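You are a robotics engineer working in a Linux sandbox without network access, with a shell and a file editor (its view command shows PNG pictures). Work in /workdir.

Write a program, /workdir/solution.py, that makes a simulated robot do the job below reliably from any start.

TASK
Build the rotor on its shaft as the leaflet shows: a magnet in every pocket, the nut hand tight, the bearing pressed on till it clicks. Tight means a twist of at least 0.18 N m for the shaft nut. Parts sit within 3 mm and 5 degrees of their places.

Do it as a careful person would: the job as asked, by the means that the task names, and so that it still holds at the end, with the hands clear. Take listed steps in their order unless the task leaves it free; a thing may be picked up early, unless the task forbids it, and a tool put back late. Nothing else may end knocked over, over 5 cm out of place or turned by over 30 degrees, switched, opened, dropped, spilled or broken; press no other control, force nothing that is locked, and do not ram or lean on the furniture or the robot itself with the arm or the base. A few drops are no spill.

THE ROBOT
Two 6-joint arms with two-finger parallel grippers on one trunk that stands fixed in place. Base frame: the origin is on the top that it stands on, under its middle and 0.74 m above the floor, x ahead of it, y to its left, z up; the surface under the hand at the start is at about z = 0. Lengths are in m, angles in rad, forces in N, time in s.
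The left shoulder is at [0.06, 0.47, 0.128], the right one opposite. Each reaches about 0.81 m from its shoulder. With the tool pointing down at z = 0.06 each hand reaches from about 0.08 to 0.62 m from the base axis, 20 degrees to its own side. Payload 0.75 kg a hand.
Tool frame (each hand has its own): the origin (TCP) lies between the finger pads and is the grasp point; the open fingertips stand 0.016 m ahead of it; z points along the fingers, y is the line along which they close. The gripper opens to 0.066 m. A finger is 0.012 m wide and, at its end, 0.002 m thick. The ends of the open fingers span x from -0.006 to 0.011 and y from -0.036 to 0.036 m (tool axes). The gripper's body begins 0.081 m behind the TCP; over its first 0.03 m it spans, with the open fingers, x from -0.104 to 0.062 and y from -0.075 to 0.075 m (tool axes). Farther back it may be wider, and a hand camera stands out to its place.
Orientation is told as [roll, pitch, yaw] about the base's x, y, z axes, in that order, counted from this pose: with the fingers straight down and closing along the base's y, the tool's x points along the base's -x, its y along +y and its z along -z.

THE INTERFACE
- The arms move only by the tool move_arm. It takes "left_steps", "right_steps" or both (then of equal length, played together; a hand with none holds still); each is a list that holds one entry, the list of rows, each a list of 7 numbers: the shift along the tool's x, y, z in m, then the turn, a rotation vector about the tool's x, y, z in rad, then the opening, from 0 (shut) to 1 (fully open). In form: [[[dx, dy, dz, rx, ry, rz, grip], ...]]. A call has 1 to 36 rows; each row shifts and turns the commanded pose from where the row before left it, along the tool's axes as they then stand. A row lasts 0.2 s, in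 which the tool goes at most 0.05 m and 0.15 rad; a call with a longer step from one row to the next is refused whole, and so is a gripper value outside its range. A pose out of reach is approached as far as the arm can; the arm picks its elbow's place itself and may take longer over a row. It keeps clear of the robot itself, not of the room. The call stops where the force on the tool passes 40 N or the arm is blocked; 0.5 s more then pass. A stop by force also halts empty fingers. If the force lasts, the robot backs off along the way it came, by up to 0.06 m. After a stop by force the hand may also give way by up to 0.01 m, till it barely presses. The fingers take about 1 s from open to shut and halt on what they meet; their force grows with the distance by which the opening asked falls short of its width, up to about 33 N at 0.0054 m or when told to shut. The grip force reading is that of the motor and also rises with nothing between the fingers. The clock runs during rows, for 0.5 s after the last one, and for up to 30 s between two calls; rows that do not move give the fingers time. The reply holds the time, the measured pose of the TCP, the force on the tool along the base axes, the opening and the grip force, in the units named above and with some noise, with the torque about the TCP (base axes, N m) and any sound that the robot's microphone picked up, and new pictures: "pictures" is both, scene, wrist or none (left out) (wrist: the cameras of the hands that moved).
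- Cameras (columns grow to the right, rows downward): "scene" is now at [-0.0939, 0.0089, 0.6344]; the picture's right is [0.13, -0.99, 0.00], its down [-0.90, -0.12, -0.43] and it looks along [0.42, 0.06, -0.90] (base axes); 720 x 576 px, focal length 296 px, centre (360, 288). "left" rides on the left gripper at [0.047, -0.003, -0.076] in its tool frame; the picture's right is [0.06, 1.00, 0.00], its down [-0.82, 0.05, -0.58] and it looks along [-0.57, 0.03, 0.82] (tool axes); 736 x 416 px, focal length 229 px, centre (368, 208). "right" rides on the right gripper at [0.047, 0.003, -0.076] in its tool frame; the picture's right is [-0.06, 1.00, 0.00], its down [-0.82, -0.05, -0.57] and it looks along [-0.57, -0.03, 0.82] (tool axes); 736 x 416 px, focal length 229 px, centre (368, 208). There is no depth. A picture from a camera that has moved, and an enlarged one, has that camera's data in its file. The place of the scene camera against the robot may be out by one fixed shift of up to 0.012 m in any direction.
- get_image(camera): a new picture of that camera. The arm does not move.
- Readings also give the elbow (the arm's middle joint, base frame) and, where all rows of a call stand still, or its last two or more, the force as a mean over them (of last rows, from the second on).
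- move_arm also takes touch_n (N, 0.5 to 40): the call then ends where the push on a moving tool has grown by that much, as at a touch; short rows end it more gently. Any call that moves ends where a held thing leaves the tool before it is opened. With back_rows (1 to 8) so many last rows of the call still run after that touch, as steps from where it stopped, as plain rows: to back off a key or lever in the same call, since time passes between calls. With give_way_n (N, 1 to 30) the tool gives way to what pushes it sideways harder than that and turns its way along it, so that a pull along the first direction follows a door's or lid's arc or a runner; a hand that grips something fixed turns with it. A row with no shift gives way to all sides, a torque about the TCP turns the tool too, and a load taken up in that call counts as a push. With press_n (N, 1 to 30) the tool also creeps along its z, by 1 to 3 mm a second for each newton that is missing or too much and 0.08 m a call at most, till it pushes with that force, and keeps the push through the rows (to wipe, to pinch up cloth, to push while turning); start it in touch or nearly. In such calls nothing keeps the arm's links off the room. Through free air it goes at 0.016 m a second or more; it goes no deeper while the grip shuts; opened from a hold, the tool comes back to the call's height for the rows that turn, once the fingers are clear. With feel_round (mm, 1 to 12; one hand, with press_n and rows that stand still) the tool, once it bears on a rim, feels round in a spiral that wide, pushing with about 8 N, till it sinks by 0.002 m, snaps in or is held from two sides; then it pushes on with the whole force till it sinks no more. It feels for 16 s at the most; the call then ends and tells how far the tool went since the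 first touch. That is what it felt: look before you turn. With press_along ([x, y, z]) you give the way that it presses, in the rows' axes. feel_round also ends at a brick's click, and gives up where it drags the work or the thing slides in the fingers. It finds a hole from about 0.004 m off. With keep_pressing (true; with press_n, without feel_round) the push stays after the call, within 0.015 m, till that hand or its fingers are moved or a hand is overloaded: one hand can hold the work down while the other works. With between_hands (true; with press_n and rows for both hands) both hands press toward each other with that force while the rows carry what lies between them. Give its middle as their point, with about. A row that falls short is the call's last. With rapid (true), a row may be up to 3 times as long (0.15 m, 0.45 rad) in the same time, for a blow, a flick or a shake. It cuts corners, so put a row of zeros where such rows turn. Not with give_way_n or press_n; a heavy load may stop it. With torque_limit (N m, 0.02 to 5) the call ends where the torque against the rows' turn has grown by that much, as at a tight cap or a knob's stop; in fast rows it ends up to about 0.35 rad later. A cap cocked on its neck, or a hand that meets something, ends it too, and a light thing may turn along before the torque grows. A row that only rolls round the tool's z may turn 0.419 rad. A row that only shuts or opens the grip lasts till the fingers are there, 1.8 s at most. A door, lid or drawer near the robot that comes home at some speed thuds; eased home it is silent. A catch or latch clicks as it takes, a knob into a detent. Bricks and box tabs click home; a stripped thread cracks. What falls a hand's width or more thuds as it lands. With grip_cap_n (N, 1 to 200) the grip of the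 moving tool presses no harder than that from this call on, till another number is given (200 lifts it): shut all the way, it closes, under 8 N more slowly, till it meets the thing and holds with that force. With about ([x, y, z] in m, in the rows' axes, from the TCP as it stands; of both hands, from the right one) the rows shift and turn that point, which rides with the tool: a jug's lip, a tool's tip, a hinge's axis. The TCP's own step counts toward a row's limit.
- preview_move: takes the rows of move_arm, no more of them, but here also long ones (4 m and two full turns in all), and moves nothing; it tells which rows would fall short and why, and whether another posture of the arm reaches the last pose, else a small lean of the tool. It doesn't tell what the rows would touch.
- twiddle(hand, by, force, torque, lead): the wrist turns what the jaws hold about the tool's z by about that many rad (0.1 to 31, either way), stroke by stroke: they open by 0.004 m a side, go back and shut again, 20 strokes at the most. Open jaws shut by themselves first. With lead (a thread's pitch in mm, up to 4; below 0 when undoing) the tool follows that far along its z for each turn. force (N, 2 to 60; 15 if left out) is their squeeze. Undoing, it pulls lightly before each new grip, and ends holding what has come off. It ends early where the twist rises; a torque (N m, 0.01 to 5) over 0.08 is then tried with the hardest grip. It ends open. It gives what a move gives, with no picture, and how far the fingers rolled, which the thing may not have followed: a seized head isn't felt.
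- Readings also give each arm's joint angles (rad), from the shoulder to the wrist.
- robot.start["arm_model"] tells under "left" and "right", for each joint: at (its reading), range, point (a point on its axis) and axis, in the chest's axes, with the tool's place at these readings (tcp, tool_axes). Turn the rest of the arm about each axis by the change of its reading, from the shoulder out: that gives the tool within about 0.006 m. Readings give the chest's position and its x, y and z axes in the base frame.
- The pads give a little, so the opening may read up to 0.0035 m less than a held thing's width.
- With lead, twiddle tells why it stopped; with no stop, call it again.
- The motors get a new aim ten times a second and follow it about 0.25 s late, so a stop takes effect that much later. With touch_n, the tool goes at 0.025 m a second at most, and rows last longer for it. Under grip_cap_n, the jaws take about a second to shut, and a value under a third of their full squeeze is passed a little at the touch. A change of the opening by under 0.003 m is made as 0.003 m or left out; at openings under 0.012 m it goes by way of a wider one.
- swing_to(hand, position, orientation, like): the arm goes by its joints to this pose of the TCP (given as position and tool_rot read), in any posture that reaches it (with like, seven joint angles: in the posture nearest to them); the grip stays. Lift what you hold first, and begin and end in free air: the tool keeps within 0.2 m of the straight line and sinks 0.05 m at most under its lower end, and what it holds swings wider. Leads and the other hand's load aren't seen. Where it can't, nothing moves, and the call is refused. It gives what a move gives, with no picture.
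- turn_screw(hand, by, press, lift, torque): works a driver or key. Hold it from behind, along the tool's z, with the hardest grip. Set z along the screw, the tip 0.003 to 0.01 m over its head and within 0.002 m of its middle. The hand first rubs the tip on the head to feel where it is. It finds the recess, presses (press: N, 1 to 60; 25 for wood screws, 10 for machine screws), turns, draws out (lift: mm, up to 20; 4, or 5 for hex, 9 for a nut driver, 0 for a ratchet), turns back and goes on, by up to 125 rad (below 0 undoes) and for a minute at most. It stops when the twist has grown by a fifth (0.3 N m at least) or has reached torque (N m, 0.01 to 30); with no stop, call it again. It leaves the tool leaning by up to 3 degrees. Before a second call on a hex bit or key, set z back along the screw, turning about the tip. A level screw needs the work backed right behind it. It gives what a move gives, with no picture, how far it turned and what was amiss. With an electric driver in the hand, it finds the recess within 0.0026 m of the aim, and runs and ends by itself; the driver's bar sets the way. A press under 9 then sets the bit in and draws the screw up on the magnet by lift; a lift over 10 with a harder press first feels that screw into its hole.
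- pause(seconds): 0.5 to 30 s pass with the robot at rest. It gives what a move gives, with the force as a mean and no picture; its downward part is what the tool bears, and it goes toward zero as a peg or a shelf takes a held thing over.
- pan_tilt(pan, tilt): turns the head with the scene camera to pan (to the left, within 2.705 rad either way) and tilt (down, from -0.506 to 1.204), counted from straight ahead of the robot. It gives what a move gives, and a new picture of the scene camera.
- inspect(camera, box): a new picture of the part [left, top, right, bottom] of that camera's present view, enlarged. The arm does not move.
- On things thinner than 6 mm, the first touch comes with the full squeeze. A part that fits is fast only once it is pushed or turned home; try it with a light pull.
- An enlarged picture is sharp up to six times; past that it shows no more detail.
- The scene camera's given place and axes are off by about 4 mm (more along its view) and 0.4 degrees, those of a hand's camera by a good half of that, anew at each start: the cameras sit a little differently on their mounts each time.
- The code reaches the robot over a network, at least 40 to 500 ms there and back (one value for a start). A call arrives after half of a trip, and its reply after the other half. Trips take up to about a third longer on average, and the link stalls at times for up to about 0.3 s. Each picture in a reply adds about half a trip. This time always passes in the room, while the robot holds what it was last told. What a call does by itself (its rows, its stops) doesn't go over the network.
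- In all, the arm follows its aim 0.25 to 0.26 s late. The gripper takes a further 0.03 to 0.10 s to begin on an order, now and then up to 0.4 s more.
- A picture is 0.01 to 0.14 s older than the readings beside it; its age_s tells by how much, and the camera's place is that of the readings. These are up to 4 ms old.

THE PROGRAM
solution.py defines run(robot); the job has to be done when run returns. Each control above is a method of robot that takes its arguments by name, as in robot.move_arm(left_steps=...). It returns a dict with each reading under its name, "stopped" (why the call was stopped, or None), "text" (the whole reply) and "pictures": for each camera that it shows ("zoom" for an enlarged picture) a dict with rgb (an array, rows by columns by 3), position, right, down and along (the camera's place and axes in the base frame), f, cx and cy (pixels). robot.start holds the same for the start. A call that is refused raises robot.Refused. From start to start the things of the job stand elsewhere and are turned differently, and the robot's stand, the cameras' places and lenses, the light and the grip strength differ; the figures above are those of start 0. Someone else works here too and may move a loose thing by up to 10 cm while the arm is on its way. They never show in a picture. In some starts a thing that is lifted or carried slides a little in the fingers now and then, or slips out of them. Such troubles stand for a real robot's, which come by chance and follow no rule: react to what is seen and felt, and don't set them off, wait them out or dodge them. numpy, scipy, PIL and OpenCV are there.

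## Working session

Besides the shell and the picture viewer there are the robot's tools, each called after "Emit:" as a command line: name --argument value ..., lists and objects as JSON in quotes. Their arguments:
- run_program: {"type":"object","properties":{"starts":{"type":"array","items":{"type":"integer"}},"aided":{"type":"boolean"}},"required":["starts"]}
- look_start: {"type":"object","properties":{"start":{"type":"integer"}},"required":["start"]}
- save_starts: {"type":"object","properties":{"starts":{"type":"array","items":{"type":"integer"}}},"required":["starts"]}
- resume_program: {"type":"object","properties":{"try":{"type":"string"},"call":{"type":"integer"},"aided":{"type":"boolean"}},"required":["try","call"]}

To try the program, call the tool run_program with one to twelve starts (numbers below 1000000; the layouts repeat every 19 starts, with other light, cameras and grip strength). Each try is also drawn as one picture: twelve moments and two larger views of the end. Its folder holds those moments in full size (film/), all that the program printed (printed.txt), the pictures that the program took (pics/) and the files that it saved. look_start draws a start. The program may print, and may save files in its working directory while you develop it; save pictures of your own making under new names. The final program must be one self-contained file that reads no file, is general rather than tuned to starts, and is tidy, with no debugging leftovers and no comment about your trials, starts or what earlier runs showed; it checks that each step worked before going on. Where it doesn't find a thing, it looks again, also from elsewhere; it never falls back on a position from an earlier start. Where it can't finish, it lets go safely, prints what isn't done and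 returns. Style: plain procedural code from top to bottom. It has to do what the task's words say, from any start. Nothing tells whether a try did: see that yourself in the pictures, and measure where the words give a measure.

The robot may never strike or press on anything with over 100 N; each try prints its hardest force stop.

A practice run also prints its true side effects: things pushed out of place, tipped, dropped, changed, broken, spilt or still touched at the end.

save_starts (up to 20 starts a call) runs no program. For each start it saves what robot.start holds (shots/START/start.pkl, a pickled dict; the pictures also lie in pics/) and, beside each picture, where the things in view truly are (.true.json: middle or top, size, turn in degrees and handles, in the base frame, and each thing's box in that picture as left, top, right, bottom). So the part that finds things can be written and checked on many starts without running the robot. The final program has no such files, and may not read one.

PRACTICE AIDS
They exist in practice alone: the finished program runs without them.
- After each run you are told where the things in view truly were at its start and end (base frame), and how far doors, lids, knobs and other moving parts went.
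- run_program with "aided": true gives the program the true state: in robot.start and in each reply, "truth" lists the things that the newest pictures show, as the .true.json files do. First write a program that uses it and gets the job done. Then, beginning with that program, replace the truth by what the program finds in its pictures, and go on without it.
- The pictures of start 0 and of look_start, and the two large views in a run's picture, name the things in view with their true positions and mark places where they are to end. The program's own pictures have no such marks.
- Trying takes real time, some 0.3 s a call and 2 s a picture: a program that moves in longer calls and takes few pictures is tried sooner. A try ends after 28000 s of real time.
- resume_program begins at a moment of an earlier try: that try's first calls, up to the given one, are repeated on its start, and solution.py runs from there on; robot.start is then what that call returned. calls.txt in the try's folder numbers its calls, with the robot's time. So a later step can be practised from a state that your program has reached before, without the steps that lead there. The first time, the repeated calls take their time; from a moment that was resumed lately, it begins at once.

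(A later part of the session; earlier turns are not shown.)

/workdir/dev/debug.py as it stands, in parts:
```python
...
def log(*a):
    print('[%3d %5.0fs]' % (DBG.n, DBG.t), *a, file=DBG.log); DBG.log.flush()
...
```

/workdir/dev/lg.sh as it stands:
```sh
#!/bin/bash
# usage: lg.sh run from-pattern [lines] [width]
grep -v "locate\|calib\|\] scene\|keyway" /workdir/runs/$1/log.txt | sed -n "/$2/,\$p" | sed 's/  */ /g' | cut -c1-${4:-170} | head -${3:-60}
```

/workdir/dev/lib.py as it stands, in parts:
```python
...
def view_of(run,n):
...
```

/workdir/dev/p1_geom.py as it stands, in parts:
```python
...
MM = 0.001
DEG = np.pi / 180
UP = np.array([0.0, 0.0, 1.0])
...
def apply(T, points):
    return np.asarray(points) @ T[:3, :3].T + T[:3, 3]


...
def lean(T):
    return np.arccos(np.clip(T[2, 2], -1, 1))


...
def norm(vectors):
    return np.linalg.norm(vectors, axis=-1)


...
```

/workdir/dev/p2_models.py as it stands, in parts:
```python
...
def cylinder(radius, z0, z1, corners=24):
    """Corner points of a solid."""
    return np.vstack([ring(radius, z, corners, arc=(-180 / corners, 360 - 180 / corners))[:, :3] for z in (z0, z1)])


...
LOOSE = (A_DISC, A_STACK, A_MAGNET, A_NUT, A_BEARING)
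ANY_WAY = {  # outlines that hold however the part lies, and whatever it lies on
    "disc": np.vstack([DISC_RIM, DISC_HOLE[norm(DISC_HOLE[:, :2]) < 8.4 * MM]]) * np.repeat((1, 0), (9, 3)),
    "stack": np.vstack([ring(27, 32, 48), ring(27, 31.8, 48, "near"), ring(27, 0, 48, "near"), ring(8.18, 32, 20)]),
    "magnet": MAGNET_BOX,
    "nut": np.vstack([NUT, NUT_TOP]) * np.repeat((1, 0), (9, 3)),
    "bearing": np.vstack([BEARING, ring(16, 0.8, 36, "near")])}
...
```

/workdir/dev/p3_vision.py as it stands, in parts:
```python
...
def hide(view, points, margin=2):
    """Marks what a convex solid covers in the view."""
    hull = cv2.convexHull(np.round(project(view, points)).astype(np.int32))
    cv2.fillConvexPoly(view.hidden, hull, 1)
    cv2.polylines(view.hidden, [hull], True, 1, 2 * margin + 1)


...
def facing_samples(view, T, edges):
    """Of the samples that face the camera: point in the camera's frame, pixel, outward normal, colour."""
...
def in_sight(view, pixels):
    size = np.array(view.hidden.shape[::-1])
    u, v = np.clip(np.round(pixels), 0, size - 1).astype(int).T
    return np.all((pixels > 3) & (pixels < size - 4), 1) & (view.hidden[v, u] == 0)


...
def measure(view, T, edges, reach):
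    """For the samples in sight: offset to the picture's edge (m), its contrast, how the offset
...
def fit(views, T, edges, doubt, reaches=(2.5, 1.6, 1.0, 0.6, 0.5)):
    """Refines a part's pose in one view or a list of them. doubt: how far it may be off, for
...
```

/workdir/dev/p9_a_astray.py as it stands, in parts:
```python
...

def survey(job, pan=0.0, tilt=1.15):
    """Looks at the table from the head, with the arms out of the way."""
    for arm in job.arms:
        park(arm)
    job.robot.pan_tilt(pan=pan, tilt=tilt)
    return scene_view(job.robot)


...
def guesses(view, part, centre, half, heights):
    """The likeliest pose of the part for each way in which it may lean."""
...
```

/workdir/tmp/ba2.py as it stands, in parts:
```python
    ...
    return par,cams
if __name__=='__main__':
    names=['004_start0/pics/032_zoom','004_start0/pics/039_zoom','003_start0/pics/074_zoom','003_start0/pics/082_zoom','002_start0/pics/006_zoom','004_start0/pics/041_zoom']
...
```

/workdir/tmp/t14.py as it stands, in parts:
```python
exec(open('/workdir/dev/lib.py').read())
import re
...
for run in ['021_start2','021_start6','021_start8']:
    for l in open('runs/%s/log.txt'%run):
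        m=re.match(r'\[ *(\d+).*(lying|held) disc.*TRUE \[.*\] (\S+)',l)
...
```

View /workdir/tmp/m.png

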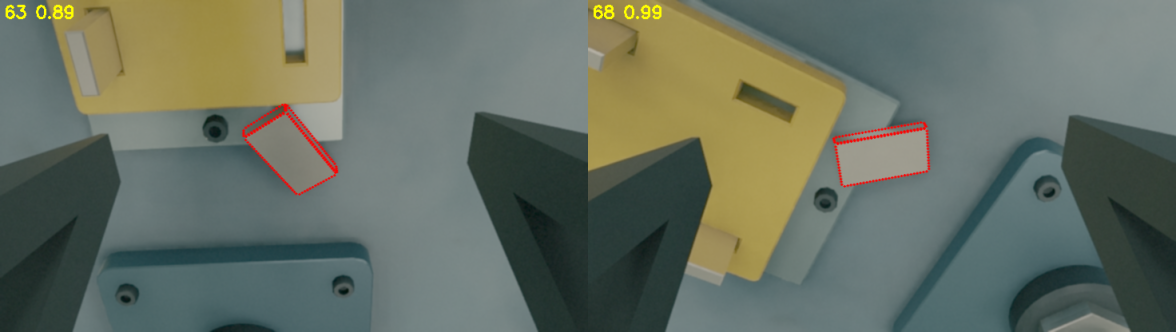

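Emit:
run_program --starts '[3,9,14]' --aided true

```text
start 3: the program ran to its end; ended at 531 s after 279 calls; force stops 0; side effects: none; picture: runs/026_start3/film.png
truly, at the start (base frame, m): lamination stack middle [0.286, 0.175, 0.016], turned -36.0 degrees; brass end disc middle [0.165, 0.142, 0.017], turned -120.0 degrees; brass end disc middle [0.167, 0.238, 0.017], turned -44.0 degrees; magnet blank middle [0.172, -0.14, 0.02], turned -90.0 degrees; magnet blank middle [0.172, -0.19, 0.02], turned -90.0 degrees; magnet blank middle [0.172, -0.24, 0.02], turned -90.0 degrees; magnet blank middle [0.228, -0.14, 0.02], turned -90.0 degrees; magnet blank middle [0.228, -0.19, 0.02], turned -90.0 degrees; magnet blank middle [0.228, -0.24, 0.02], turned -90.0 degrees; shaft nut middle [0.36, -0.293, 0.005], turned -162.0 degrees; rotor bearing middle [0.319, 0.057, 0.005], turned -38.0 degrees; rotor leaflet middle [0.513, -0.037, 0.133], turned -87.0 degrees
truly, at the end (base frame, m): lamination stack middle [0.286, 0.175, 0.016], turned -36.0 degrees; brass end disc middle [0.165, 0.142, 0.017], turned -120.0 degrees; brass end disc middle [0.167, 0.238, 0.017], turned -44.0 degrees; magnet blank middle [0.228, -0.14, 0.02], turned -90.0 degrees; magnet blank middle [0.228, -0.19, 0.02], turned -90.0 degrees; magnet blank middle [0.093, -0.107, 0.003], turned -6.0 degrees; shaft nut middle [0.36, -0.293, 0.005], turned -162.0 degrees; rotor bearing middle [0.319, 0.057, 0.005], turned -38.0 degrees; rotor leaflet middle [0.513, -0.037, 0.133], turned -87.0 degrees
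magnet FAILED the magnet cannot be stood up;

start 9: the program ran to its end; ended at 416 s after 229 calls; force stops 0; side effects: none; picture: runs/026_start9/film.png
truly, at the start (base frame, m): lamination stack middle [0.207, 0.169, 0.016], turned 51.0 degrees; brass end disc middle [0.115, 0.092, 0.017], turned -120.0 degrees; brass end disc middle [0.115, 0.188, 0.017], turned -40.0 degrees; magnet blank middle [0.122, -0.19, 0.02], turned -90.0 degrees; magnet blank middle [0.122, -0.24, 0.02], turned -90.0 degrees; magnet blank middle [0.122, -0.29, 0.02], turned -90.0 degrees; magnet blank middle [0.178, -0.19, 0.02], turned -90.0 degrees; magnet blank middle [0.178, -0.24, 0.02], turned -90.0 degrees; magnet blank middle [0.178, -0.29, 0.02], turned -90.0 degrees; shaft nut middle [0.259, -0.305, 0.005], turned -159.0 degrees; rotor bearing middle [0.217, 0.019, 0.005], turned 178.0 degrees; rotor leaflet middle [0.412, -0.137, 0.133], turned -83.0 degrees
truly, at the end (base frame, m): lamination stack middle [0.207, 0.169, 0.016], turned 51.0 degrees; brass end disc middle [0.115, 0.092, 0.017], turned -120.0 degrees; brass end disc middle [0.157, 0.146, 0.005], turned -91.0 degrees; magnet blank middle [0.122, -0.19, 0.02], turned -90.0 degrees; magnet blank middle [0.204, 0.077, 0.016], turned 63.0 degrees; magnet blank middle [0.104, -0.121, 0.003], turned 44.0 degrees; magnet blank middle [0.178, -0.19, 0.02], turned -90.0 degrees; magnet blank middle [0.178, -0.29, 0.02], turned -90.0 degrees; shaft nut middle [0.259, -0.305, 0.005], turned -159.0 degrees; rotor bearing middle [0.217, 0.019, 0.005], turned 178.0 degrees; clipboard middle [0.415, 0.41, 0.009], turned -95.0 degrees; rotor leaflet middle [0.412, -0.137, 0.133], turned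 -83.0 degrees
magnet ok 66; disc ok 18; magnet FAILED the magnet lies where no hand can grip it;

start 14: the program ran to its end; ended at 652 s after 326 calls; force stops 1, the hardest at 59 N; side effects: none; picture: runs/026_start14/film.png
truly, at the start (base frame, m): lamination stack middle [0.274, 0.128, 0.016], turned -19.0 degrees; brass end disc middle [0.165, 0.092, 0.017], turned -120.0 degrees; brass end disc middle [0.165, 0.188, 0.017], turned -40.0 degrees; magnet blank middle [0.172, -0.19, 0.02], turned -90.0 degrees; magnet blank middle [0.172, -0.24, 0.02], turned -90.0 degrees; magnet blank middle [0.172, -0.29, 0.02], turned -90.0 degrees; magnet blank middle [0.228, -0.19, 0.02], turned -90.0 degrees; magnet blank middle [0.228, -0.24, 0.02], turned -90.0 degrees; magnet blank middle [0.228, -0.29, 0.02], turned -90.0 degrees; shaft nut middle [0.14, 0.022, 0.005], turned -144.0 degrees; rotor bearing middle [0.335, -0.379, 0.005], turned -127.0 degrees; clipboard middle [0.465, 0.41, 0.009], turned -95.0 degrees; rotor leaflet middle [0.452, -0.073, 0.133], turned -95.0 degrees
truly, at the end (base frame, m): lamination stack middle [0.274, 0.128, 0.016], turned -19.0 degrees; brass end disc middle [0.13, 0.045, 0.003], turned -20.0 degrees; brass end disc middle [0.165, 0.188, 0.017], turned -40.0 degrees; magnet blank middle [0.172, -0.19, 0.02], turned -90.0 degrees; magnet blank middle [0.172, -0.24, 0.02], turned -90.0 degrees; magnet blank middle [0.312, -0.042, 0.003], turned -120.0 degrees; magnet blank middle [0.228, -0.19, 0.02], turned -90.0 degrees; magnet blank middle [0.228, -0.24, 0.02], turned -90.0 degrees; magnet blank middle [0.084, -0.095, 0.016], turned 32.0 degrees; shaft nut middle [0.082, 0.019, 0.005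], turned 146.0 degrees; rotor bearing middle [0.335, -0.379, 0.005], turned -127.0 degrees; rotor leaflet middle [0.452, -0.073, 0.133], turned -95.0 degrees; clipboard middle [0.465, 0.41, 0.009], turned -95.0 degrees
magnet ok 123; disc ok 25; magnet FAILED the magnet lies where no hand can grip it;
```

```bash
cd /workdir; for r in 026_start3; do dev/lg.sh $r DROPPED 300 200 | grep -v "glide\|File\|~\|guesses" | head -75; done
```

```text
[ 51 84s] DROPPED [ 238.27 -242.12 152.22]
[ 59 88s] new things [[218.0, -145.0, 0.0], [-115.0, 414.0, 0.0], [-94.0, 492.0, 0.0]] near [ 238.27 -242.12 152.22]
[ 68 110s] look_for magnet 1.07 [ 216.5 -126.8 16. -92.2 89.7] [ 215. -143. 16.] TRUE [ 210 -144 17] 175.0 tilt 90
[ 68 110s] fetch right 0.007 [ 211.7 -142.5 29.3 0. 180. ] 0.044032902659634554 [ 0. 0. 0. -92.2 89.7]
[ 73 128s] again 0.65 [-0.4 0.1 -0.9 -0.1 1.6 0.1] TRUE [ 210 -144 17] 175.0 tilt 90
[ 76 131s] again 0.69 [-0.7 0. 0.7 0.3 5.6 0.4] TRUE [ 210 -144 17] 175.0 tilt 90
[ 86 143s] settled z 30.8 [ 0. 0.9 1.6 0. -0.1 -0.2] F [-1.59, -3.25, 11.87] gap 43.6
[ 87 144s] shut z 30.9 [ 0.2 1.6 1.7 0. -0.2 -0. ] F [-1.25, -2.23, 11.34] gap 30.4
[ 93 160s] put z 28.1 [ 0.4 0.3 1.2 0.1 0. -0.2] F [0.25, 1.19, 0.07] gap 30.4
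[ 94 162s] put z 23.5 [ 0.3 -0.1 -0.4 0.1 0. -0.2] F [0.1, 0.39, 0.95] gap 30.4
[ 95 163s] put z 19.6 [ 0.2 -1.2 -1.3 -0.5 0.1 -0.2] F [-0.18, -2.18, 1.12] gap 30.4
[ 96 164s] put z 19.3 [ 0.2 1.1 1.4 0.3 -0.1 -0.3] F [0.26, -0.07, 7.19] gap 30.4
[109 193s] look_for magnet 1.04 [101.2 -82.1 1.9 -97.3 90. ] [100. -98. 2.] TRUE [ 95 -100 3] -5.0 tilt 90
[109 193s] fetch right 0.026 [103.4 -98.3 15.2 0. 180. ] 0.04400471148819109 [ 0. 0. 0. 87.7 90. ]
[114 209s] again 0.69 [-0.6 -0.4 1.6 0.2 -2.1 -0.2] TRUE [ 95 -100 3] -5.0 tilt 90
[116 211s] again 0.74 [ 0.1 -0.3 -0.1 0.1 -1.9 -0.2] TRUE [ 95 -100 3] -5.0 tilt 90
[121 217s] settled z 17.2 [ 0.1 0.6 0.3 0.3 -0.1 -0.1] F [-0.23, 0.55, 1.25] gap 44.0
[122 218s] shut z 17.0 [-0.3 -0.6 0.2 0.1 -0.1 -0. ] F [-0.5, -2.03, 8.08] gap 30.4
[128 229s] put z 24.5 [ 0.5 -0.6 -0.8 -0.3 -0.2 -0.1] F [-0.13, 0.0, 0.79] gap 30.4
[129 230s] put z 21.9 [ 0.6 0.2 -0.5 -0.2 -0.2 -0.1] F [0.45, 0.68, 0.71] gap 30.4
[130 232s] put z 19.4 [ 0.4 0.1 0. -0.2 -0.2 -0.1] F [0.04, 0.23, 0.99] gap 30.4
[131 233s] put z 17.2 [ 0.6 0.5 0.9 0. -0.2 -0.2] F [-0.06, 0.18, 5.56] gap 30.4
[144 262s] look_for magnet 1.06 [102.3 -83.1 1.6 -97.6 90.1] [101. -99. 2.] TRUE [ 96 -101 3] -5.0 tilt 90
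[144 262s] fetch right 0.026 [104.3 -99.3 14.9 0. 180. ] 0.04400548642547421 [ 0. 0. 0. 87.2 89.9]
[149 279s] again 0.64 [ 0.1 -0.8 -0.1 0.4 -1.6 -0.1] TRUE [ 96 -101 3] -5.0 tilt 90
[152 282s] again 0.74 [-0.3 0.3 1.7 0.3 -1.9 -0.2] TRUE [ 96 -101 3] -5.0 tilt 90
[157 288s] settled z 17.1 [ 0.3 0.4 0.3 0.1 -0.1 -0.2] F [0.26, -0.13, 8.77] gap 44.2
[158 290s] shut z 17.0 [-0. 0. 0.2 0.1 0. -0. ] F [-0.26, -2.14, 11.79] gap 30.4
[162 297s] >> move_arm ['stopped in row 8 (right hand): the held thing left the tool; the commanded pose is now the measured one']
[172 320s] look_for magnet 1.07 [ 96.8 -116.7 1.6 88.6 89.7] [ 98. -101. 2.] TRUE [ 94 -103 3] -5.0 tilt 90
[172 320s] fetch right 0.026 [ 101.7 -101. 14.8 0. 180. ] 0.04403201365441613 [ 0. 0. 0. 88.6 89.7]
[178 339s] again 0.70 [-0.2 -0.4 1.8 0.2 -2.9 0.2] TRUE [ 94 -103 3] -5.0 tilt 90
[180 341s] again 0.73 [ 0.2 0.2 -0.3 0. -2.6 0.1] TRUE [ 94 -103 3] -5.0 tilt 90
[185 347s] settled z 17.0 [-0. 0.4 0.5 0. -0.1 0.1] F [-0.36, -0.17, 4.6] gap 44.2
[186 348s] shut z 17.0 [-0.1 0.4 0.5 0.1 0. 0.2] F [-0.02, -1.26, 9.13] gap 30.4
[192 359s] put z 26.9 [ 0.8 1.4 1.2 0.1 -0.1 0. ] F [-0.61, -2.36, -0.1] gap 30.4
[193 361s] put z 22.8 [ 0.2 -0.7 0.1 -0.3 -0.1 0.2] F [0.13, 0.55, 0.7] gap 30.4
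[194 362s] put z 20.2 [-0.4 -0.1 0.5 -0.1 -0.1 0.2] F [0.13, 0.48, 0.45] gap 30.4
[195 364s] put z 17.4 [-0.4 -0.1 0.7 -0.1 -0.1 0.2] F [-0.05, 0.27, 1.03] gap 30.4
[196 366s] put z 16.9 [-0.4 0.2 3.2 -0. -0.1 0.3] F [-0.19, -2.23, 15.24] gap 30.4
[209 394s] look_for magnet 1.07 [101.3 -83.5 2.2 -96.2 89.6] [ 100. -100. 2.] TRUE [ 95 -101 3] -4.0 tilt 90
[209 394s] fetch right 0.026 [103.7 -99.7 15.6 0. 180. ] 0.044035269553837575 [ 0. 0. 0. -96.2 89.6]
[215 413s] again 0.70 [-0.3 0. 1.5 0. -1.9 -0.4] TRUE [ 95 -101 3] -4.0 tilt 90
[217 415s] again 0.74 [-0.2 -0.3 -0.2 0.1 -1.7 -0.4] TRUE [ 95 -101 3] -4.0 tilt 90
[223 422s] settled z 17.1 [-0.1 0.1 0.3 0.2 0.1 -0.3] F [0.0, 0.57, 4.51] gap 44.0
[224 423s] shut z 17.0 [-0.2 0. 0.2 0.1 0.1 -0.3] F [0.55, -0.31, 9.61] gap 30.4
[230 434s] put z 24.9 [ 1.1 -0.1 -0.5 -0. -0.3 0.1] F [0.11, 0.37, 1.21] gap 30.4
[231 436s] put z 21.9 [-0.5 0.2 -0.6 0.1 0.1 -0.3] F [-0.12, 0.33, 0.94] gap 30.4
[232 437s] put z 18.6 [ 0.6 -0. -0.8 0.2 -0.3 0. ] F [0.3, 0.5, 0.86] gap 30.4
[233 438s] put z 17.3 [ 0.5 0.4 0.9 0.1 0.2 -0. ] F [0.27, -2.45, 4.95] gap 30.4
[246 472s] look_for magnet 1.10 [101.5 -63.2 2.1 75.8 90.7] [100. -79. 2.] TRUE [ 96 -81 3] -4.0 tilt 90
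[246 472s] fetch left 0.025 [103.7 -79.4 14. 0. 180. ] 0.04408752922602793 [ 0. 0. 0. -84.7 89.3]
[253 494s] again 0.71 [ 0.8 0.9 3.6 -1. -7.2 -0. ] TRUE [ 96 -81 3] -4.0 tilt 90
[257 498s] again 0.67 [ 1.3 -0.5 -3.4 -0.9 -7.6 0. ] TRUE [ 96 -81 3] -4.0 tilt 90
[267 510s] settled z 15.6 [-0.3 0.1 1.6 -0.1 0. 0.2] F [-0.25, -0.32, 11.0] gap 44.6
[268 512s] shut z 15.6 [ 0.2 0.7 1.6 -0.2 -0.2 0.3] F [-0.21, 2.4, 9.2] gap 30.4
[275 524s] put z 27.0 [ 0.5 -0.3 0.2 -0.1 -0.1 0.3] F [-0.4, 4.36, 0.15] gap 30.4
[276 525s] put z 30.4 [ 0.6 -2.1 6.6 -0.5 -0.1 0.1] F [-0.11, 1.57, 0.27] gap 30.4
[279 531s] FAILED Traceback (most recent call last):
 recover(job, part, near, seat)
 raise Trouble("the %s cannot be stood up" % part.name)
<run_path>.Trouble: the magnet cannot be stood up
```

```bash
cd /workdir; for r in 026_start9 026_start14; do echo $r; dev/lg.sh $r DROPPED 400 180 | grep -v "glide\|File\|~\|guesses\| put z\|lying\|held \|recover(\|raise\|shut z" | head -62; done
```

```text
026_start9
[ 54 91s] DROPPED [ 133.37 -139.85 176.6 ]
[ 63 95s] new things [[119.0, -245.0, 0.0], [120.0, -18.0, 0.0], [103.0, 491.0, 0.0]] near [ 133.37 -139.85 176.6 ]
[ 72 119s] look_for magnet 0.64 [ 107.7 -263.5 16.8 163.6 79.3] [ 107. -248. 20.] TRUE [ 122 -290 20] -90.0
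[ 82 150s] look_for magnet 1.33 [ 126. -2. 13.2 -109. 90.1] [119. -16. 13.] TRUE [114 -17 15] 154.0 tilt 90
[ 82 150s] fetch left -0.009 [124.6 -4.9 23. 63.4 140. ] 0.029522966055698072 [ 0. 0. 0. 55.8 0. ]
[ 88 174s] again 0.68 [0.3 0.5 1.9 5.3 0.2 1.3] TRUE [114 -17 15] 154.0 tilt 90
[ 90 176s] again 0.58 [-0.1 -0. 2.2 1.5 0.8 0.6] TRUE [114 -17 15] 154.0 tilt 90
[ 96 183s] settled z 28.8 [ 0.5 0.3 0.2 0.1 -0. 0.2] F [0.18, 0.52, 0.21] gap 29.9
[120 239s] look_for magnet 1.20 [207.8 76. -1.4 -26.8 0.8] [208. 76. 15.] TRUE [204 77 16] 63.0 tilt 180
[120 239s] RECOVERED [207.8 76. -1.4 -26.8 0. ] TRUE [204 77 16] 63.0 tilt 180 148.6 66
[120 239s] ===== drop disc checkpoint 120
[132 263s] settled z 29.3 [ 0.3 0.5 -0.2 0.3 0. 0.4] F [-0.12, 0.9, -0.03] gap 65.8
[138 271s] >> move_arm ['heard: thud']
[141 275s] DROPPED [139.19 148.89 176.82]
[150 279s] new things [[147.0, 146.0, 0.0], [201.0, 68.0, 0.0], [105.0, 494.0, 0.0], [119.0, -245.0, 0.0]] near [139.19 148.89 176.82]
[159 296s] look_for disc 1.29 [160.8 144.7 0.8 -0. 4.2] [161. 145. 4.] TRUE [157 146 5] -91.0 tilt 176
[159 296s] RECOVERED [160.8 144.7 0.8 -0. 0. ] TRUE [157 146 5] -91.0 tilt 176 21.69999999999999 18
[159 296s] ===== drop magnet checkpoint 159
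[173 320s] settled z 34.3 [-0.5 -0.4 0.4 -0.1 -0.3 0. ] F [-0.18, 0.28, 1.24] gap 28.8
[179 329s] >> move_arm ['heard: thud']
[182 333s] DROPPED [ 139.22 -114.24 175.17]
[191 337s] new things [[105.0, -121.0, 0.0], [119.0, -245.0, 0.0], [120.0, -295.0, 0.0], [202.0, 69.0, 0.0], [162.0, 113.0, 0.0], [98.0, 172.0, 0.0]] near [ 139.22 -114.24 175.17]
[200 359s] look_for magnet 1.60 [ 114.1 -112.5 21.1 105.6 64.2] [ 128. -116. 28.] TRUE [ 104 -121 3] 44.0 tilt 90
[200 359s] fetch right 0.002 [ 128.9 -112.5 38.4 0. 180. ] 0.048328589188989454 [ 0. 0. 0. 105.6 64.2]
[205 374s] again 0.44 [-2.8 4.8 -5.3 -4.2 -0.8 0.1] TRUE [ 104 -121 3] 44.0 tilt 90
[208 377s] again 0.41 [ 0.4 -0.4 -1.8 -3.9 0.3 -0.5] TRUE [ 104 -121 3] 44.0 tilt 90
[215 386s] settled z 31.9 [-0.2 -0.3 -0. -0.2 -0.1 0.2] F [-0.05, -0.06, -0.49] gap 48.0
[229 416s] look_for magnet 1.50 [ 115.6 -105.4 7.8 107.4 75.7] [ 131. -107. 12.] TRUE [ 104 -121 3] 44.0 tilt 90
[229 416s] fetch left -0.018 [ 131.4 -103.9 22.1 0. 180. ] 0.04735025282313189 [ 0. 0. 0. 107.4 75.7]
[229 416s] FAILED Traceback (most recent call last):
 near = fetch(job, part, P)
<run_path>.Trouble: the magnet lies where no hand can grip it

026_start14
[ 53 85s] DROPPED [ 203.35 -199.92 173.77]
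[ 62 88s] new things [[227.0, -277.0, 0.0], [209.0, -292.0, 0.0], [211.0, -346.0, 0.0], [259.0, -490.0, 0.0], [86.0, 492.0, 0.0], [48.0, 498.0, 0.0]] near [ 203.35 -199.92 173.77]
[ 71 111s] look_for magnet 0.92 [ 218.5 -288.6 9.2 174. 16.4] [ 216. -285. 25.] TRUE [ 172 -290 20] -90.0
[ 71 111s] fetch right 0.048 [ 215.6 -288.4 34.9 0. 180. ] 0.02349076669970936 [ 0. 0. 0. 172.8 10.6]
[ 76 127s] again 0.48 [ -0.6 -3. -10.8 -0.9 0.2 2. ] TRUE [ 172 -290 20] -90.0
[ 78 129s] again 0.48 [-0.1 -2.4 -3.7 -4. 1.1 2.6] TRUE [ 172 -290 20] -90.0
[ 84 137s] >> move_arm ['stopped in row 2 (right hand): the force on the tool passed its limit at 59 N (the readings are from after the stop); the commanded pose is now the measure
[ 84 137s] settled z 32.6 [-0.1 -0.9 12.5 0.3 0.3 -0.6] F [-4.3, -3.6, 15.6] gap 22.3
[ 98 167s] look_for magnet 0.79 [ 199.5 -318.2 6.8 21.7 89.1] [ 216. -318. 7.] TRUE [ 227 -356 3] -149.0 tilt 90
[108 180s] new things [[209.0, -292.0, 0.0], [227.0, -277.0, 0.0], [211.0, -346.0, 0.0], [86.0, 492.0, 0.0]] near [ 217.88 -292.91 -5.55]
[117 202s] look_for magnet 0.70 [ 218.9 -289. 11. 178.1 18. ] [ 214. -288. 26.] TRUE [ 172 -290 20] -90.0
[127 231s] look_for magnet 0.86 [ 218.6 -289.5 8.6 173.4 17.9] [ 216. -285. 24.] TRUE [ 172 -290 20] -90.0
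[138 267s] look_for magnet 1.07 [ 223.5 -367. 4.2 137.7 88.7] [ 215. -353. 5.] TRUE [ 227 -356 3] -149.0 tilt 90
[138 267s] fetch right 0.036 [ 221.3 -363. 12.7 -59.6 140. ] 0.029937818423743417 [ 0. 0. 0. -42. 179.6]
[144 292s] again 0.47 [ 2.7 0.3 1.5 0. -0.7 0. ] TRUE [ 227 -356 3] -149.0 tilt 90
[146 294s] again 0.53 [-0.3 -0.9 4.1 2. -3.1 -0.2] TRUE [ 227 -356 3] -149.0 tilt 90
[151 300s] settled z 18.1 [-0.2 -0.3 -0.2 0. -0.1 0.4] F [0.47, 0.14, 0.62] gap 29.8
[176 361s] look_for magnet 1.14 [ 74.9 -92.4 -1.7 120.5 0.2] [ 75. -92. 14.] TRUE [ 84 -95 16] 32.0
[176 361s] RECOVERED [ 74.9 -92.4 -1.7 120.5 0. ] TRUE [ 84 -95 16] 32.0 276.5 123
[176 361s] ===== drop disc checkpoint 176
[186 389s] settled z 30.0 [-0.1 0.2 0.6 0.1 -0. 0.3] F [0.28, -0.53, 1.4] gap 66.0
[195 401s] DROPPED [181.17 -22.72 173.93]
[202 415s] look_for disc 0.49 [186.5 -55.9 43.1 -1.4 22.3] [187. -55. 46.] TRUE [130 45 3] -20.0
[211 420s] new things [[107.0, 46.0, 0.0], [68.0, -90.0, 0.0], [227.0, -277.0, 0.0], [209.0, -292.0, 0.0], [256.0, -482.0, 0.0], [325.0, -483.0, 0.0], [86.0, 492.0, 0.0]] near [181
[220 441s] look_for disc 1.13 [121.4 47.6 -1.9 0.1 4.9] [121. 48. 1.] TRUE [130 45 3] -20.0
[220 441s] RECOVERED [121.4 47.6 -1.9 0.1 0. ] TRUE [130 45 3] -20.0 39.700000000000045 25
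[220 441s] ===== drop magnet checkpoint 220
[233 460s] settled z 36.0 [ 0.1 -0.5 -0.3 -0.1 0. 0. ] F [0.31, 0.44, 1.46] gap 28.8
[239 469s] >> move_arm ['heard: thud']
[242 473s] DROPPED [ 193.4 -155.41 172.78]
[251 480s] new things [[206.0, -124.0, 0.0], [227.0, -277.0, 0.0], [209.0, -292.0, 0.0], [162.0, -289.0, 0.0], [68.0, -90.0, 0.0], [80.0, 21.0, 0.0], [161.0, 62.0, 0.0], [126.0, 99
[260 503s] look_for magnet 1.13 [ 211.5 -143. 3.7 -94.4 91.8] [ 211. -127. 3.] TRUE [ 220 -129 3] 1.0 tilt 90
[260 503s] fetch right -0.003 [ 211.5 -130.5 15.7 0. 180. ] 0.029404563642707788 [ 0. 0. 0. 94.3 88.2]
[265 520s] again 0.80 [ 0.1 -0.4 4.5 -2. 0.9 0.7] TRUE [ 220 -129 3] 1.0 tilt 90
[267 522s] again 0.81 [-0.3 -0.3 -1.2 -3.2 0.5 0.9] TRUE [ 220 -129 3] 1.0 tilt 90
[275 532s] settled z 21.3 [-0.4 0.6 0.8 0. -0. -0.3] F [-0.73, -1.91, 0.07] gap 29.8
[287 562s] look_for magnet 1.00 [ 219.7 -110.2 3.7 -86.3 89.1] [ 220. -126. 4.] TRUE [ 229 -128 3] 0.0 tilt 90
[287 562s] fetch right -0.001 [ 219.6 -129.7 16.9 0. 180. ] 0.02933410334933047 [ 0. 0. 0. -86.3 89.1]
[292 580s] again 0.67 [ 0.7 -2.5 -8.1 -1.8 1.5 0.1] TRUE [ 229 -128 3] 0.0 tilt 90
[294 583s] again 0.63 [ 0.5 -0.9 -0. -2.6 1.2 -0. ] TRUE [ 229 -128 3] 0.0 tilt 90
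[300 590s] settled z 17.3 [ 0.5 -0.9 7.3 0.1 -0.2 -0.6] F [-5.96, -12.34, 27.33] gap 28.1
[326 652s] look_for magnet 1.30 [343.4 -53.1 22.6 18. 92.1] [342. -69. 22.] TRUE [312 -42 3] -120.0 tilt 90
[326 652s] fetch left -0.032 [338.8 -68.8 32.3 0. 180. ] 0.0446206353665802 [ 0. 0. 0. -26.5 87.9]
[326 652s] FAILED Traceback (most recent call last):
 near = fetch(job, part, P)
<run_path>.Trouble: the magnet lies where no hand can grip it
```

```bash
cd /workdir; python3 dev/show.py 026_start9 195 200 224 229 -c 2 -s 0.75 -k 1 -o tmp/a.png; grep guesses runs/026_start14/log.txt | sed 's/\[ *\([0-9]*\).*/\1/' | tr '\n' ' '; grep guesses runs/026_start9/log.txt | sed 's/\[ *\([0-9]*\).*/\1/' | tr '\n' ' '; python3 dev/show.py 026_start14 66 71 93 98 133 138 255 260 321 326 -c 4 -s 0.55 -k 1 -o tmp/b.png
```

```text
66 71 93 98 112 117 122 127 132 138 171 176 199 202 215 220 255 260 282 287 321 326 67 72 77 82 115 120 154 159 195 200 224 229 Traceback (most recent call last):
  File "/workdir/dev/show.py", line 12, in <module>
    m=M[n]
      ~^^^
KeyError: 133
```

```bash
cd /workdir; python3 dev/show.py 026_start14 66 71 93 98 132 138 255 260 321 326 -c 4 -s 0.55 -k 1 -o tmp/b.png
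```

```text
(no output)
```

View /workdir/tmp/a.png

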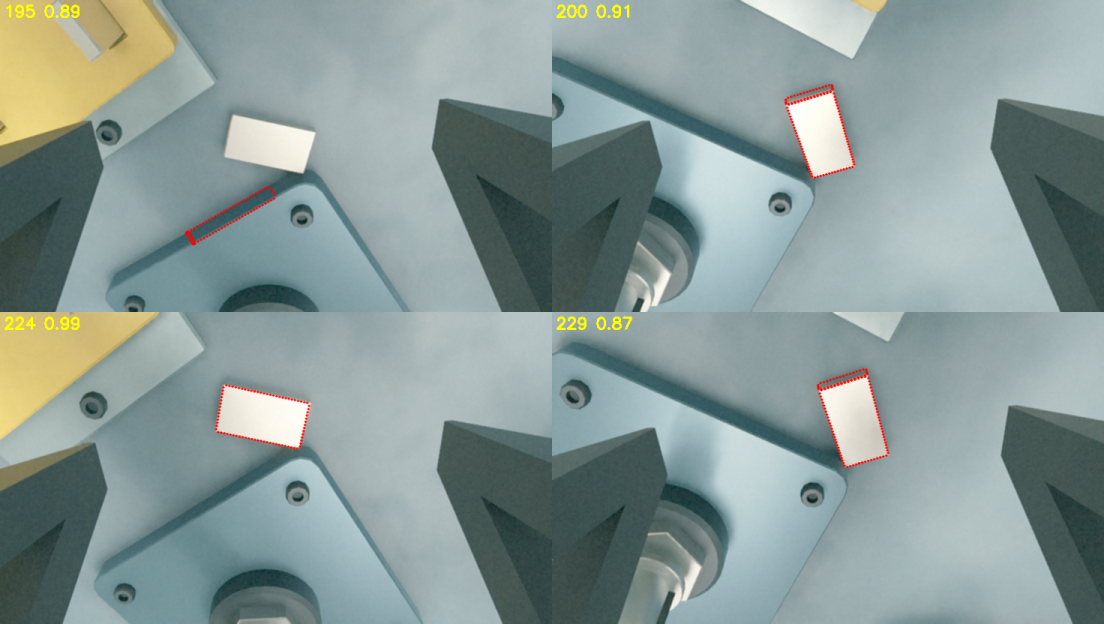

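View /workdir/tmp/b.png

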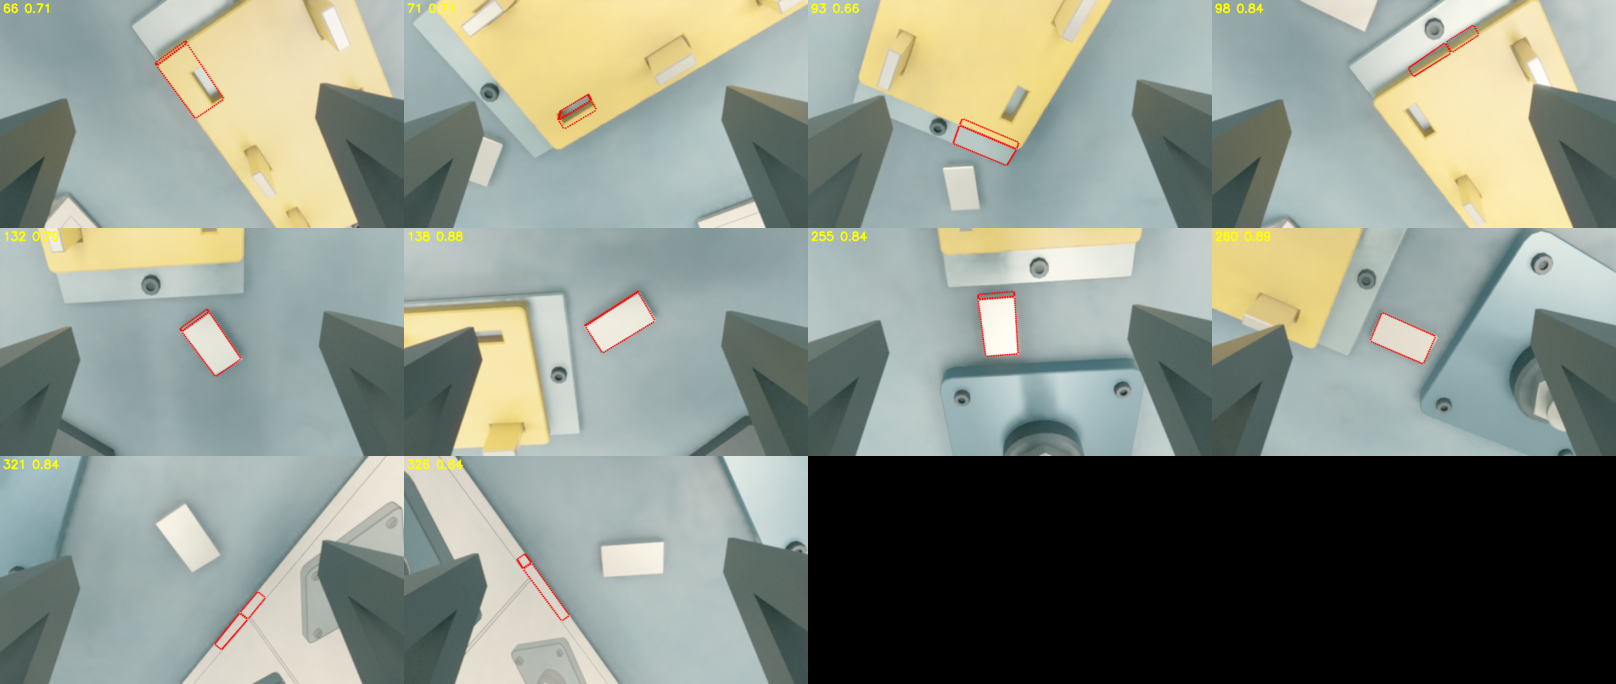

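```bash
cd /workdir; grep -B8 -A3 "59 N" runs/026_start14/log.txt | cut -c1-150 | sed 's/  */ /g'; cat > tmp/t15.py <<'E'
exec(open('/workdir/dev/lib.py').read())
import re
exec(open('/workdir/dev/p9_a_astray.py').read().replace('def survey','def _s'))
def cases(runs):
    out=[]
    for run in runs:
        L=open('runs/%s/log.txt'%run).read().split('\n'); pend=[]
        for l in L:
            m=re.match(r'\[ *(\d+).*guesses (\w+) \[(.*?)\] (\S+)',l)
            if m:
                c=np.array(m[3].split(),float)*MM
                if pend and norm(pend[-1][2]-c)<1e-5 and len(pend)==1: pend.append((int(m[1]),m[2],c,float(m[4])))
                else:
                    if pend: out.append((run,pend))
                    pend=[(int(m[1]),m[2],c,float(m[4]))]
        if pend: out.append((run,pend))
    return out
PARTS={p.name:p for p in LOOSE}
if __name__=='__main__':
    out=[]
    for run,vs in cases(['025_start3','025_start9','026_start3','026_start9','026_start14']):
        v,m=view_of(run,vs[0][0]); name=vs[0][1]; c=vs[0][2]
        ts=[t for t in m['truth'] or [] if name in t['name']]
        t=min(ts,key=lambda t:norm(np.array(t['centre'][:2])-c[:2])) if ts else None
        print(run,[x[0] for x in vs],name,c/MM,t and (np.array(t['centre'])/MM,t['yaw'],t['tilt']))
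E
python3 tmp/t15.py
```

```text
[ 71 111s] fetch right 0.048 [ 215.6 -288.4 34.9 0. 180. ] 0.02349076669970936 [ 0. 0. 0. 172.8 10.6]
[ 76 127s] again 0.48 [ -0.6 -3. -10.8 -0.9 0.2 2. ] TRUE [ 172 -290 20] -90.0
[ 78 129s] again 0.48 [-0.1 -2.4 -3.7 -4. 1.1 2.6] TRUE [ 172 -290 20] -90.0
[ 79 131s] glide z 45.4 [ 0.8 0.4 -0.2 0.2 -0.3 -0. ] F [0.25, 0.62, 1.03] gap 23.3
[ 80 132s] glide z 41.4 [ 0.1 -0.3 0.1 -0. -0.2 -0. ] F [0.27, 0.53, 1.43] gap 23.3
[ 81 133s] glide z 37.5 [-0.1 -0. 0.3 -0.1 0. -0.1] F [0.39, 0.33, 0.81] gap 23.3
[ 82 134s] glide z 32.7 [-0.6 -0.7 -0.2 -0.1 -0. -0.1] F [0.41, 0.77, 0.73] gap 23.3
[ 83 136s] glide z 32.3 [-0.1 -0.9 3.7 -0.1 -0. -0.1] F [-6.82, -8.37, 25.67] gap 22.1
[ 84 137s] >> move_arm ['stopped in row 2 (right hand): the force on the tool passed its limit at 59 N (the readings are from after the stop); th
[ 84 137s] glide z 32.6 [-0.1 -0.9 8.2 0.3 0.3 -0.6] F [-4.3, -3.6, 15.6] gap 22.3
[ 84 137s] settled z 32.6 [-0.1 -0.9 12.5 0.3 0.3 -0.6] F [-4.3, -3.6, 15.6] gap 22.3
[ 85 138s] shut z 32.4 [ 1.3 -0. 12.3 0.4 -0.2 -0.2] F [0.3, 0.46, 1.18] gap 0.0
025_start3 [63, 68] magnet [178.71 -96.1    0.  ] (array([174., -98.,   6.]), 32.0, 100)
025_start9 [64, 70] magnet [ 132.59 -354.01    0.  ] (array([ 131., -358.,    3.]), -95.0, 90)
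026_start3 [63, 68] magnet [ 217.62 -145.13    0.  ] (array([ 210., -144.,   17.]), 175.0, 90)
026_start3 [104, 109] magnet [  98.84 -114.71    0.  ] (array([  95., -100.,    3.]), -5.0, 90)
026_start3 [139, 144] magnet [  99.26 -115.45    0.  ] (array([  96., -101.,    3.]), -5.0, 90)
026_start3 [167, 172] magnet [ 103.56 -100.76    0.  ] (array([  94., -103.,    3.]), -5.0, 90)
026_start3 [204, 209] magnet [  98.34 -115.79    0.  ] (array([  95., -101.,    3.]), -4.0, 90)
026_start3 [241, 246] magnet [101.54 -63.57   0.  ] (array([ 96., -81.,   3.]), -4.0, 90)
026_start9 [67, 72] magnet [ 119.09 -244.55    0.  ] (array([ 122., -290.,   20.]), -90.0, 0)
026_start9 [77, 82] magnet [120.24 -18.14   0.  ] (array([114., -17.,  15.]), 154.0, 90)
026_start9 [115, 120] magnet [202.07  78.56   0.  ] (array([204.,  77.,  16.]), 63.0, 180)
026_start9 [154, 159] disc [146.93 146.34   0.  ] (array([157., 146.,   5.]), -91.0, 176)
026_start9 [195, 200] magnet [ 105.07 -120.95    0.  ] (array([ 104., -121.,    3.]), 44.0, 90)
026_start9 [224, 229] magnet [ 111.54 -107.17    0.  ] (array([ 104., -121.,    3.]), 44.0, 90)
026_start14 [66, 71] magnet [ 227.4 -276.6    0. ] (array([ 228., -240.,   20.]), -90.0, 0)
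026_start14 [93, 98] magnet [ 217.88 -292.91   -0.  ] (array([ 172., -290.,   20.]), -90.0, 0)
026_start14 [112, 117] magnet [ 209.09 -291.95    0.  ] (array([ 172., -290.,   20.]), -90.0, 0)
026_start14 [122, 127] magnet [ 227.33 -276.89    0.  ] (array([ 228., -240.,   20.]), -90.0, 0)
026_start14 [132, 138] magnet [ 211.24 -346.16    0.  ] (array([ 227., -356.,    3.]), -149.0, 90)
026_start14 [171, 176] magnet [ 80.6  -98.28   0.  ] (array([ 84., -95.,  16.]), 32.0, 0)
026_start14 [199, 202] disc [190.56 -47.21  43.7 ] (array([130.,  45.,   3.]), -20.0, 0)
026_start14 [215, 220] disc [107.26  45.97   0.  ] (array([130.,  45.,   3.]), -20.0, 0)
026_start14 [255, 260] magnet [ 205.59 -123.97    0.  ] (array([ 220., -129.,    3.]), 1.0, 90)
026_start14 [282, 287] magnet [ 209.72 -132.24    0.  ] (array([ 229., -128.,    3.]), 0.0, 90)
026_start14 [321, 326] magnet [314.34 -47.76   0.  ] (array([312., -42.,   3.]), -120.0, 90)
```

```bash
cd /workdir; cat > tmp/t16.py <<'E'
__name__='x'
exec(open('/workdir/tmp/t15.py').read())
import sys
def certainty(view, T, edges):
    _, pixels, normals, _ = facing_samples(view, T, edges)
    seen = in_sight(view, pixels)
    offset, contrast, _, _ = measure(view, T, edges, 0.5 * MM)
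    if len(offset) < 10:
        return 0.0
    outward = (normals * np.sign(np.sum(normals * (pixels - pixels.mean(0)), 1))[:, None])[seen]
    alike = np.exp(12 * (outward @ outward.T - 1))
    good = alike @ (np.minimum(contrast / 8, 1) * np.exp(-(offset / (0.35 * MM)) ** 2)) / alike.sum(1)
    return np.exp(np.average(np.log(good + 0.02), weights=1 / alike.sum(1))) * min(1, 1.5 * seen.mean())
C=cases(['025_start3','025_start9','026_start3','026_start9','026_start14'])
res=[]
for run,vs in C[int(sys.argv[1])::2]:
    name=vs[0][1]; c=vs[0][2]; part=PARTS[name]; edges=ANY_WAY[name]
    views=[view_of(run,x[0])[0] for x in vs]; m=view_of(run,vs[0][0])[1]
    ts=[t for t in m['truth'] or [] if name in t['name']]
    t=min(ts,key=lambda t:norm(np.array(t['centre'][:2])-c[:2]))
    for k in ts:
        if k is not t or abs(k['centre'][2]-0.02)<1e-4:
            for v in views: hide(v,cylinder(13,0,36)+np.r_[k['centre'][:2],0]+(0.003*(-3 if '14' in run else 1),0,0),3)
    t0=time.time(); found=[]
    for v in views: found+=guesses(v,part,c,0.025,(0,0.013))
    results=[]
    for s,P in found:
        P = fit(views, P, edges, (4, 4, 6, 8, 8, 8), (4, 3, 2, 1.5, 1))
        shares = [certainty(view, fit(view, P, edges, (1,1,1,1,1,1), (1.5, 1, 0.6,0.5)), edges) for view in views]
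        results.append((np.mean(shares),shares,P))
    s,shares,P=max(results,key=lambda r:r[0])
    print(run,vs[0][0],name,'singles',np.array([f[0] for f in found]),'joint',np.array(shares),(apply(P,part.height/2*UP)/MM).round(),'%.0f'%(lean(P)/DEG),'TRUE',np.array(t['centre'])/MM,t['tilt'],'%.0fs'%(time.time()-t0),flush=True)
E
python3 tmp/t16.py 0 > tmp/o0.txt & python3 tmp/t16.py 1 > tmp/o1.txt; wait; sort tmp/o0.txt tmp/o1.txt | sed 's/  */ /g'
```

```text
025_start3 63 magnet singles [0.66 0.66 0.66 0.52 0.76 0.74 0.73 0.62] joint [0.72 0.83] [180. -96. 5.] 80 TRUE [174. -98. 6.] 100 16s
025_start9 64 magnet singles [0.76 0.74 0.74 0.7 0.81 0.79 0.76 0.74] joint [0.73 0.8 ] [ 135. -357. -0.] 93 TRUE [ 131. -358. 3.] 90 17s
026_start14 112 magnet singles [0.65 0.64 0.55 0.55 0.57 0.53 0.49 0.46] joint [0.2 0.59] [ 212. -289. 31.] 17 TRUE [ 172. -290. 20.] 0 16s
026_start14 122 magnet singles [0.61 0.61 0.61 0.56 0.6 0.6 0.59 0.43] joint [0.55 0.36] [ 223. -294. 15.] 94 TRUE [ 228. -240. 20.] 0 17s
026_start14 132 magnet singles [0.71 0.71 0.69 0.65 0.74 0.72 0.68 0.65] joint [0.55 0.7 ] [ 215. -353. 5.] 91 TRUE [ 227. -356. 3.] 90 17s
026_start14 171 magnet singles [0.82 0.8 0.8 0.63 0.79 0.57 0.56 0.56] joint [0.82 0.52] [ 75. -92. 14.] 0 TRUE [ 84. -95. 16.] 0 16s
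026_start14 199 disc singles [0.41 0.3 0.27 0.27 0.38 0.36 0.34 0.3 ] joint [0.35 0.23] [184. -46. 85.] 76 TRUE [130. 45. 3.] 0 3s
026_start14 215 disc singles [0.72 0.68 0.34 0.31 0.77 0.72 0.4 0.32] joint [0.5 0.61] [121. 48. 1.] 4 TRUE [130. 45. 3.] 0 4s
026_start14 255 magnet singles [0.84 0.83 0.83 0.82 0.71 0.67 0.65 0.64] joint [0.48 0.61] [ 212. -127. 3.] 88 TRUE [ 220. -129. 3.] 90 14s
026_start14 282 magnet singles [0.73 0.71 0.71 0.71 0.67 0.67 0.65 0.65] joint [0.6 0.66] [ 220. -126. 4.] 89 TRUE [ 229. -128. 3.] 90 14s
026_start14 321 magnet singles [0.73 0.72 0.72 0.7 0.81 0.8 0.8 0.56] joint [0.54 0.7 ] [303. -41. 3.] 87 TRUE [312. -42. 3.] 90 17s
026_start14 66 magnet singles [0.59 0.58 0.56 0.53 0.65 0.64 0.55 0.53] joint [0.59 0.56] [ 216. -285. 25.] 16 TRUE [ 228. -240. 20.] 0 15s
026_start14 93 magnet singles [0.48 0.47 0.44 0.39 0.52 0.52 0.49 0.49] joint [0.48 0.5 ] [ 223. -294. 14.] 94 TRUE [ 172. -290. 20.] 0 14s
026_start3 104 magnet singles [0.84 0.84 0.84 0.84 0.73 0.73 0.72 0.65] joint [0.46 0.69] [100. -98. 2.] 90 TRUE [ 95. -100. 3.] 90 17s
026_start3 139 magnet singles [0.84 0.84 0.84 0.84 0.71 0.71 0.64 0.63] joint [0.43 0.69] [101. -99. 2.] 90 TRUE [ 96. -101. 3.] 90 16s
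026_start3 167 magnet singles [0.85 0.85 0.85 0.85 0.69 0.68 0.67 0.59] joint [0.42 0.69] [ 98. -101. 2.] 90 TRUE [ 94. -103. 3.] 90 16s
026_start3 204 magnet singles [0.83 0.82 0.82 0.82 0.66 0.66 0.66 0.65] joint [0.47 0.67] [ 100. -100. 2.] 90 TRUE [ 95. -101. 3.] 90 14s
026_start3 241 magnet singles [0.62 0.61 0.6 0.59 0.73 0.72 0.71 0.7 ] joint [0.56 0.64] [100. -79. 2.] 91 TRUE [ 96. -81. 3.] 90 14s
026_start3 63 magnet singles [0.61 0.6 0.46 0.44 0.69 0.54 0.42 0.36] joint [0.43 0.59] [ 215. -143. 17.] 90 TRUE [ 210. -144. 17.] 90 17s
026_start9 115 magnet singles [0.95 0.67 0.65 0.54 0.78 0.78 0.78 0.78] joint [0.63 0.74] [208. 76. 15.] 1 TRUE [204. 77. 16.] 180 17s
026_start9 154 disc singles [0.81 0.75 0.47 0.44 0.65 0.64 0.36 0.35] joint [0.75 0.66] [161. 145. 4.] 4 TRUE [157. 146. 5.] 176 4s
026_start9 195 magnet singles [0.74 0.69 0.66 0.66 0.85 0.84 0.84 0.84] joint [0.74 0.64] [ 108. -121. 1.] 88 TRUE [ 104. -121. 3.] 90 15s
026_start9 224 magnet singles [0.92 0.9 0.88 0.81 0.89 0.88 0.87 0.86] joint [0.74 0.59] [ 108. -121. 1.] 87 TRUE [ 104. -121. 3.] 90 17s
026_start9 67 magnet singles [0.84 0.67 0.59 0.41 0.52 0.52 0.49 0.48] joint [0.59 0.19] [ 123. -237. 23.] 17 TRUE [ 122. -290. 20.] 0 17s
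026_start9 77 magnet singles [0.88 0.87 0.86 0.84 0.77 0.76 0.72 0.71] joint [0.88 0.74] [119. -16. 13.] 91 TRUE [114. -17. 15.] 90 17s
```

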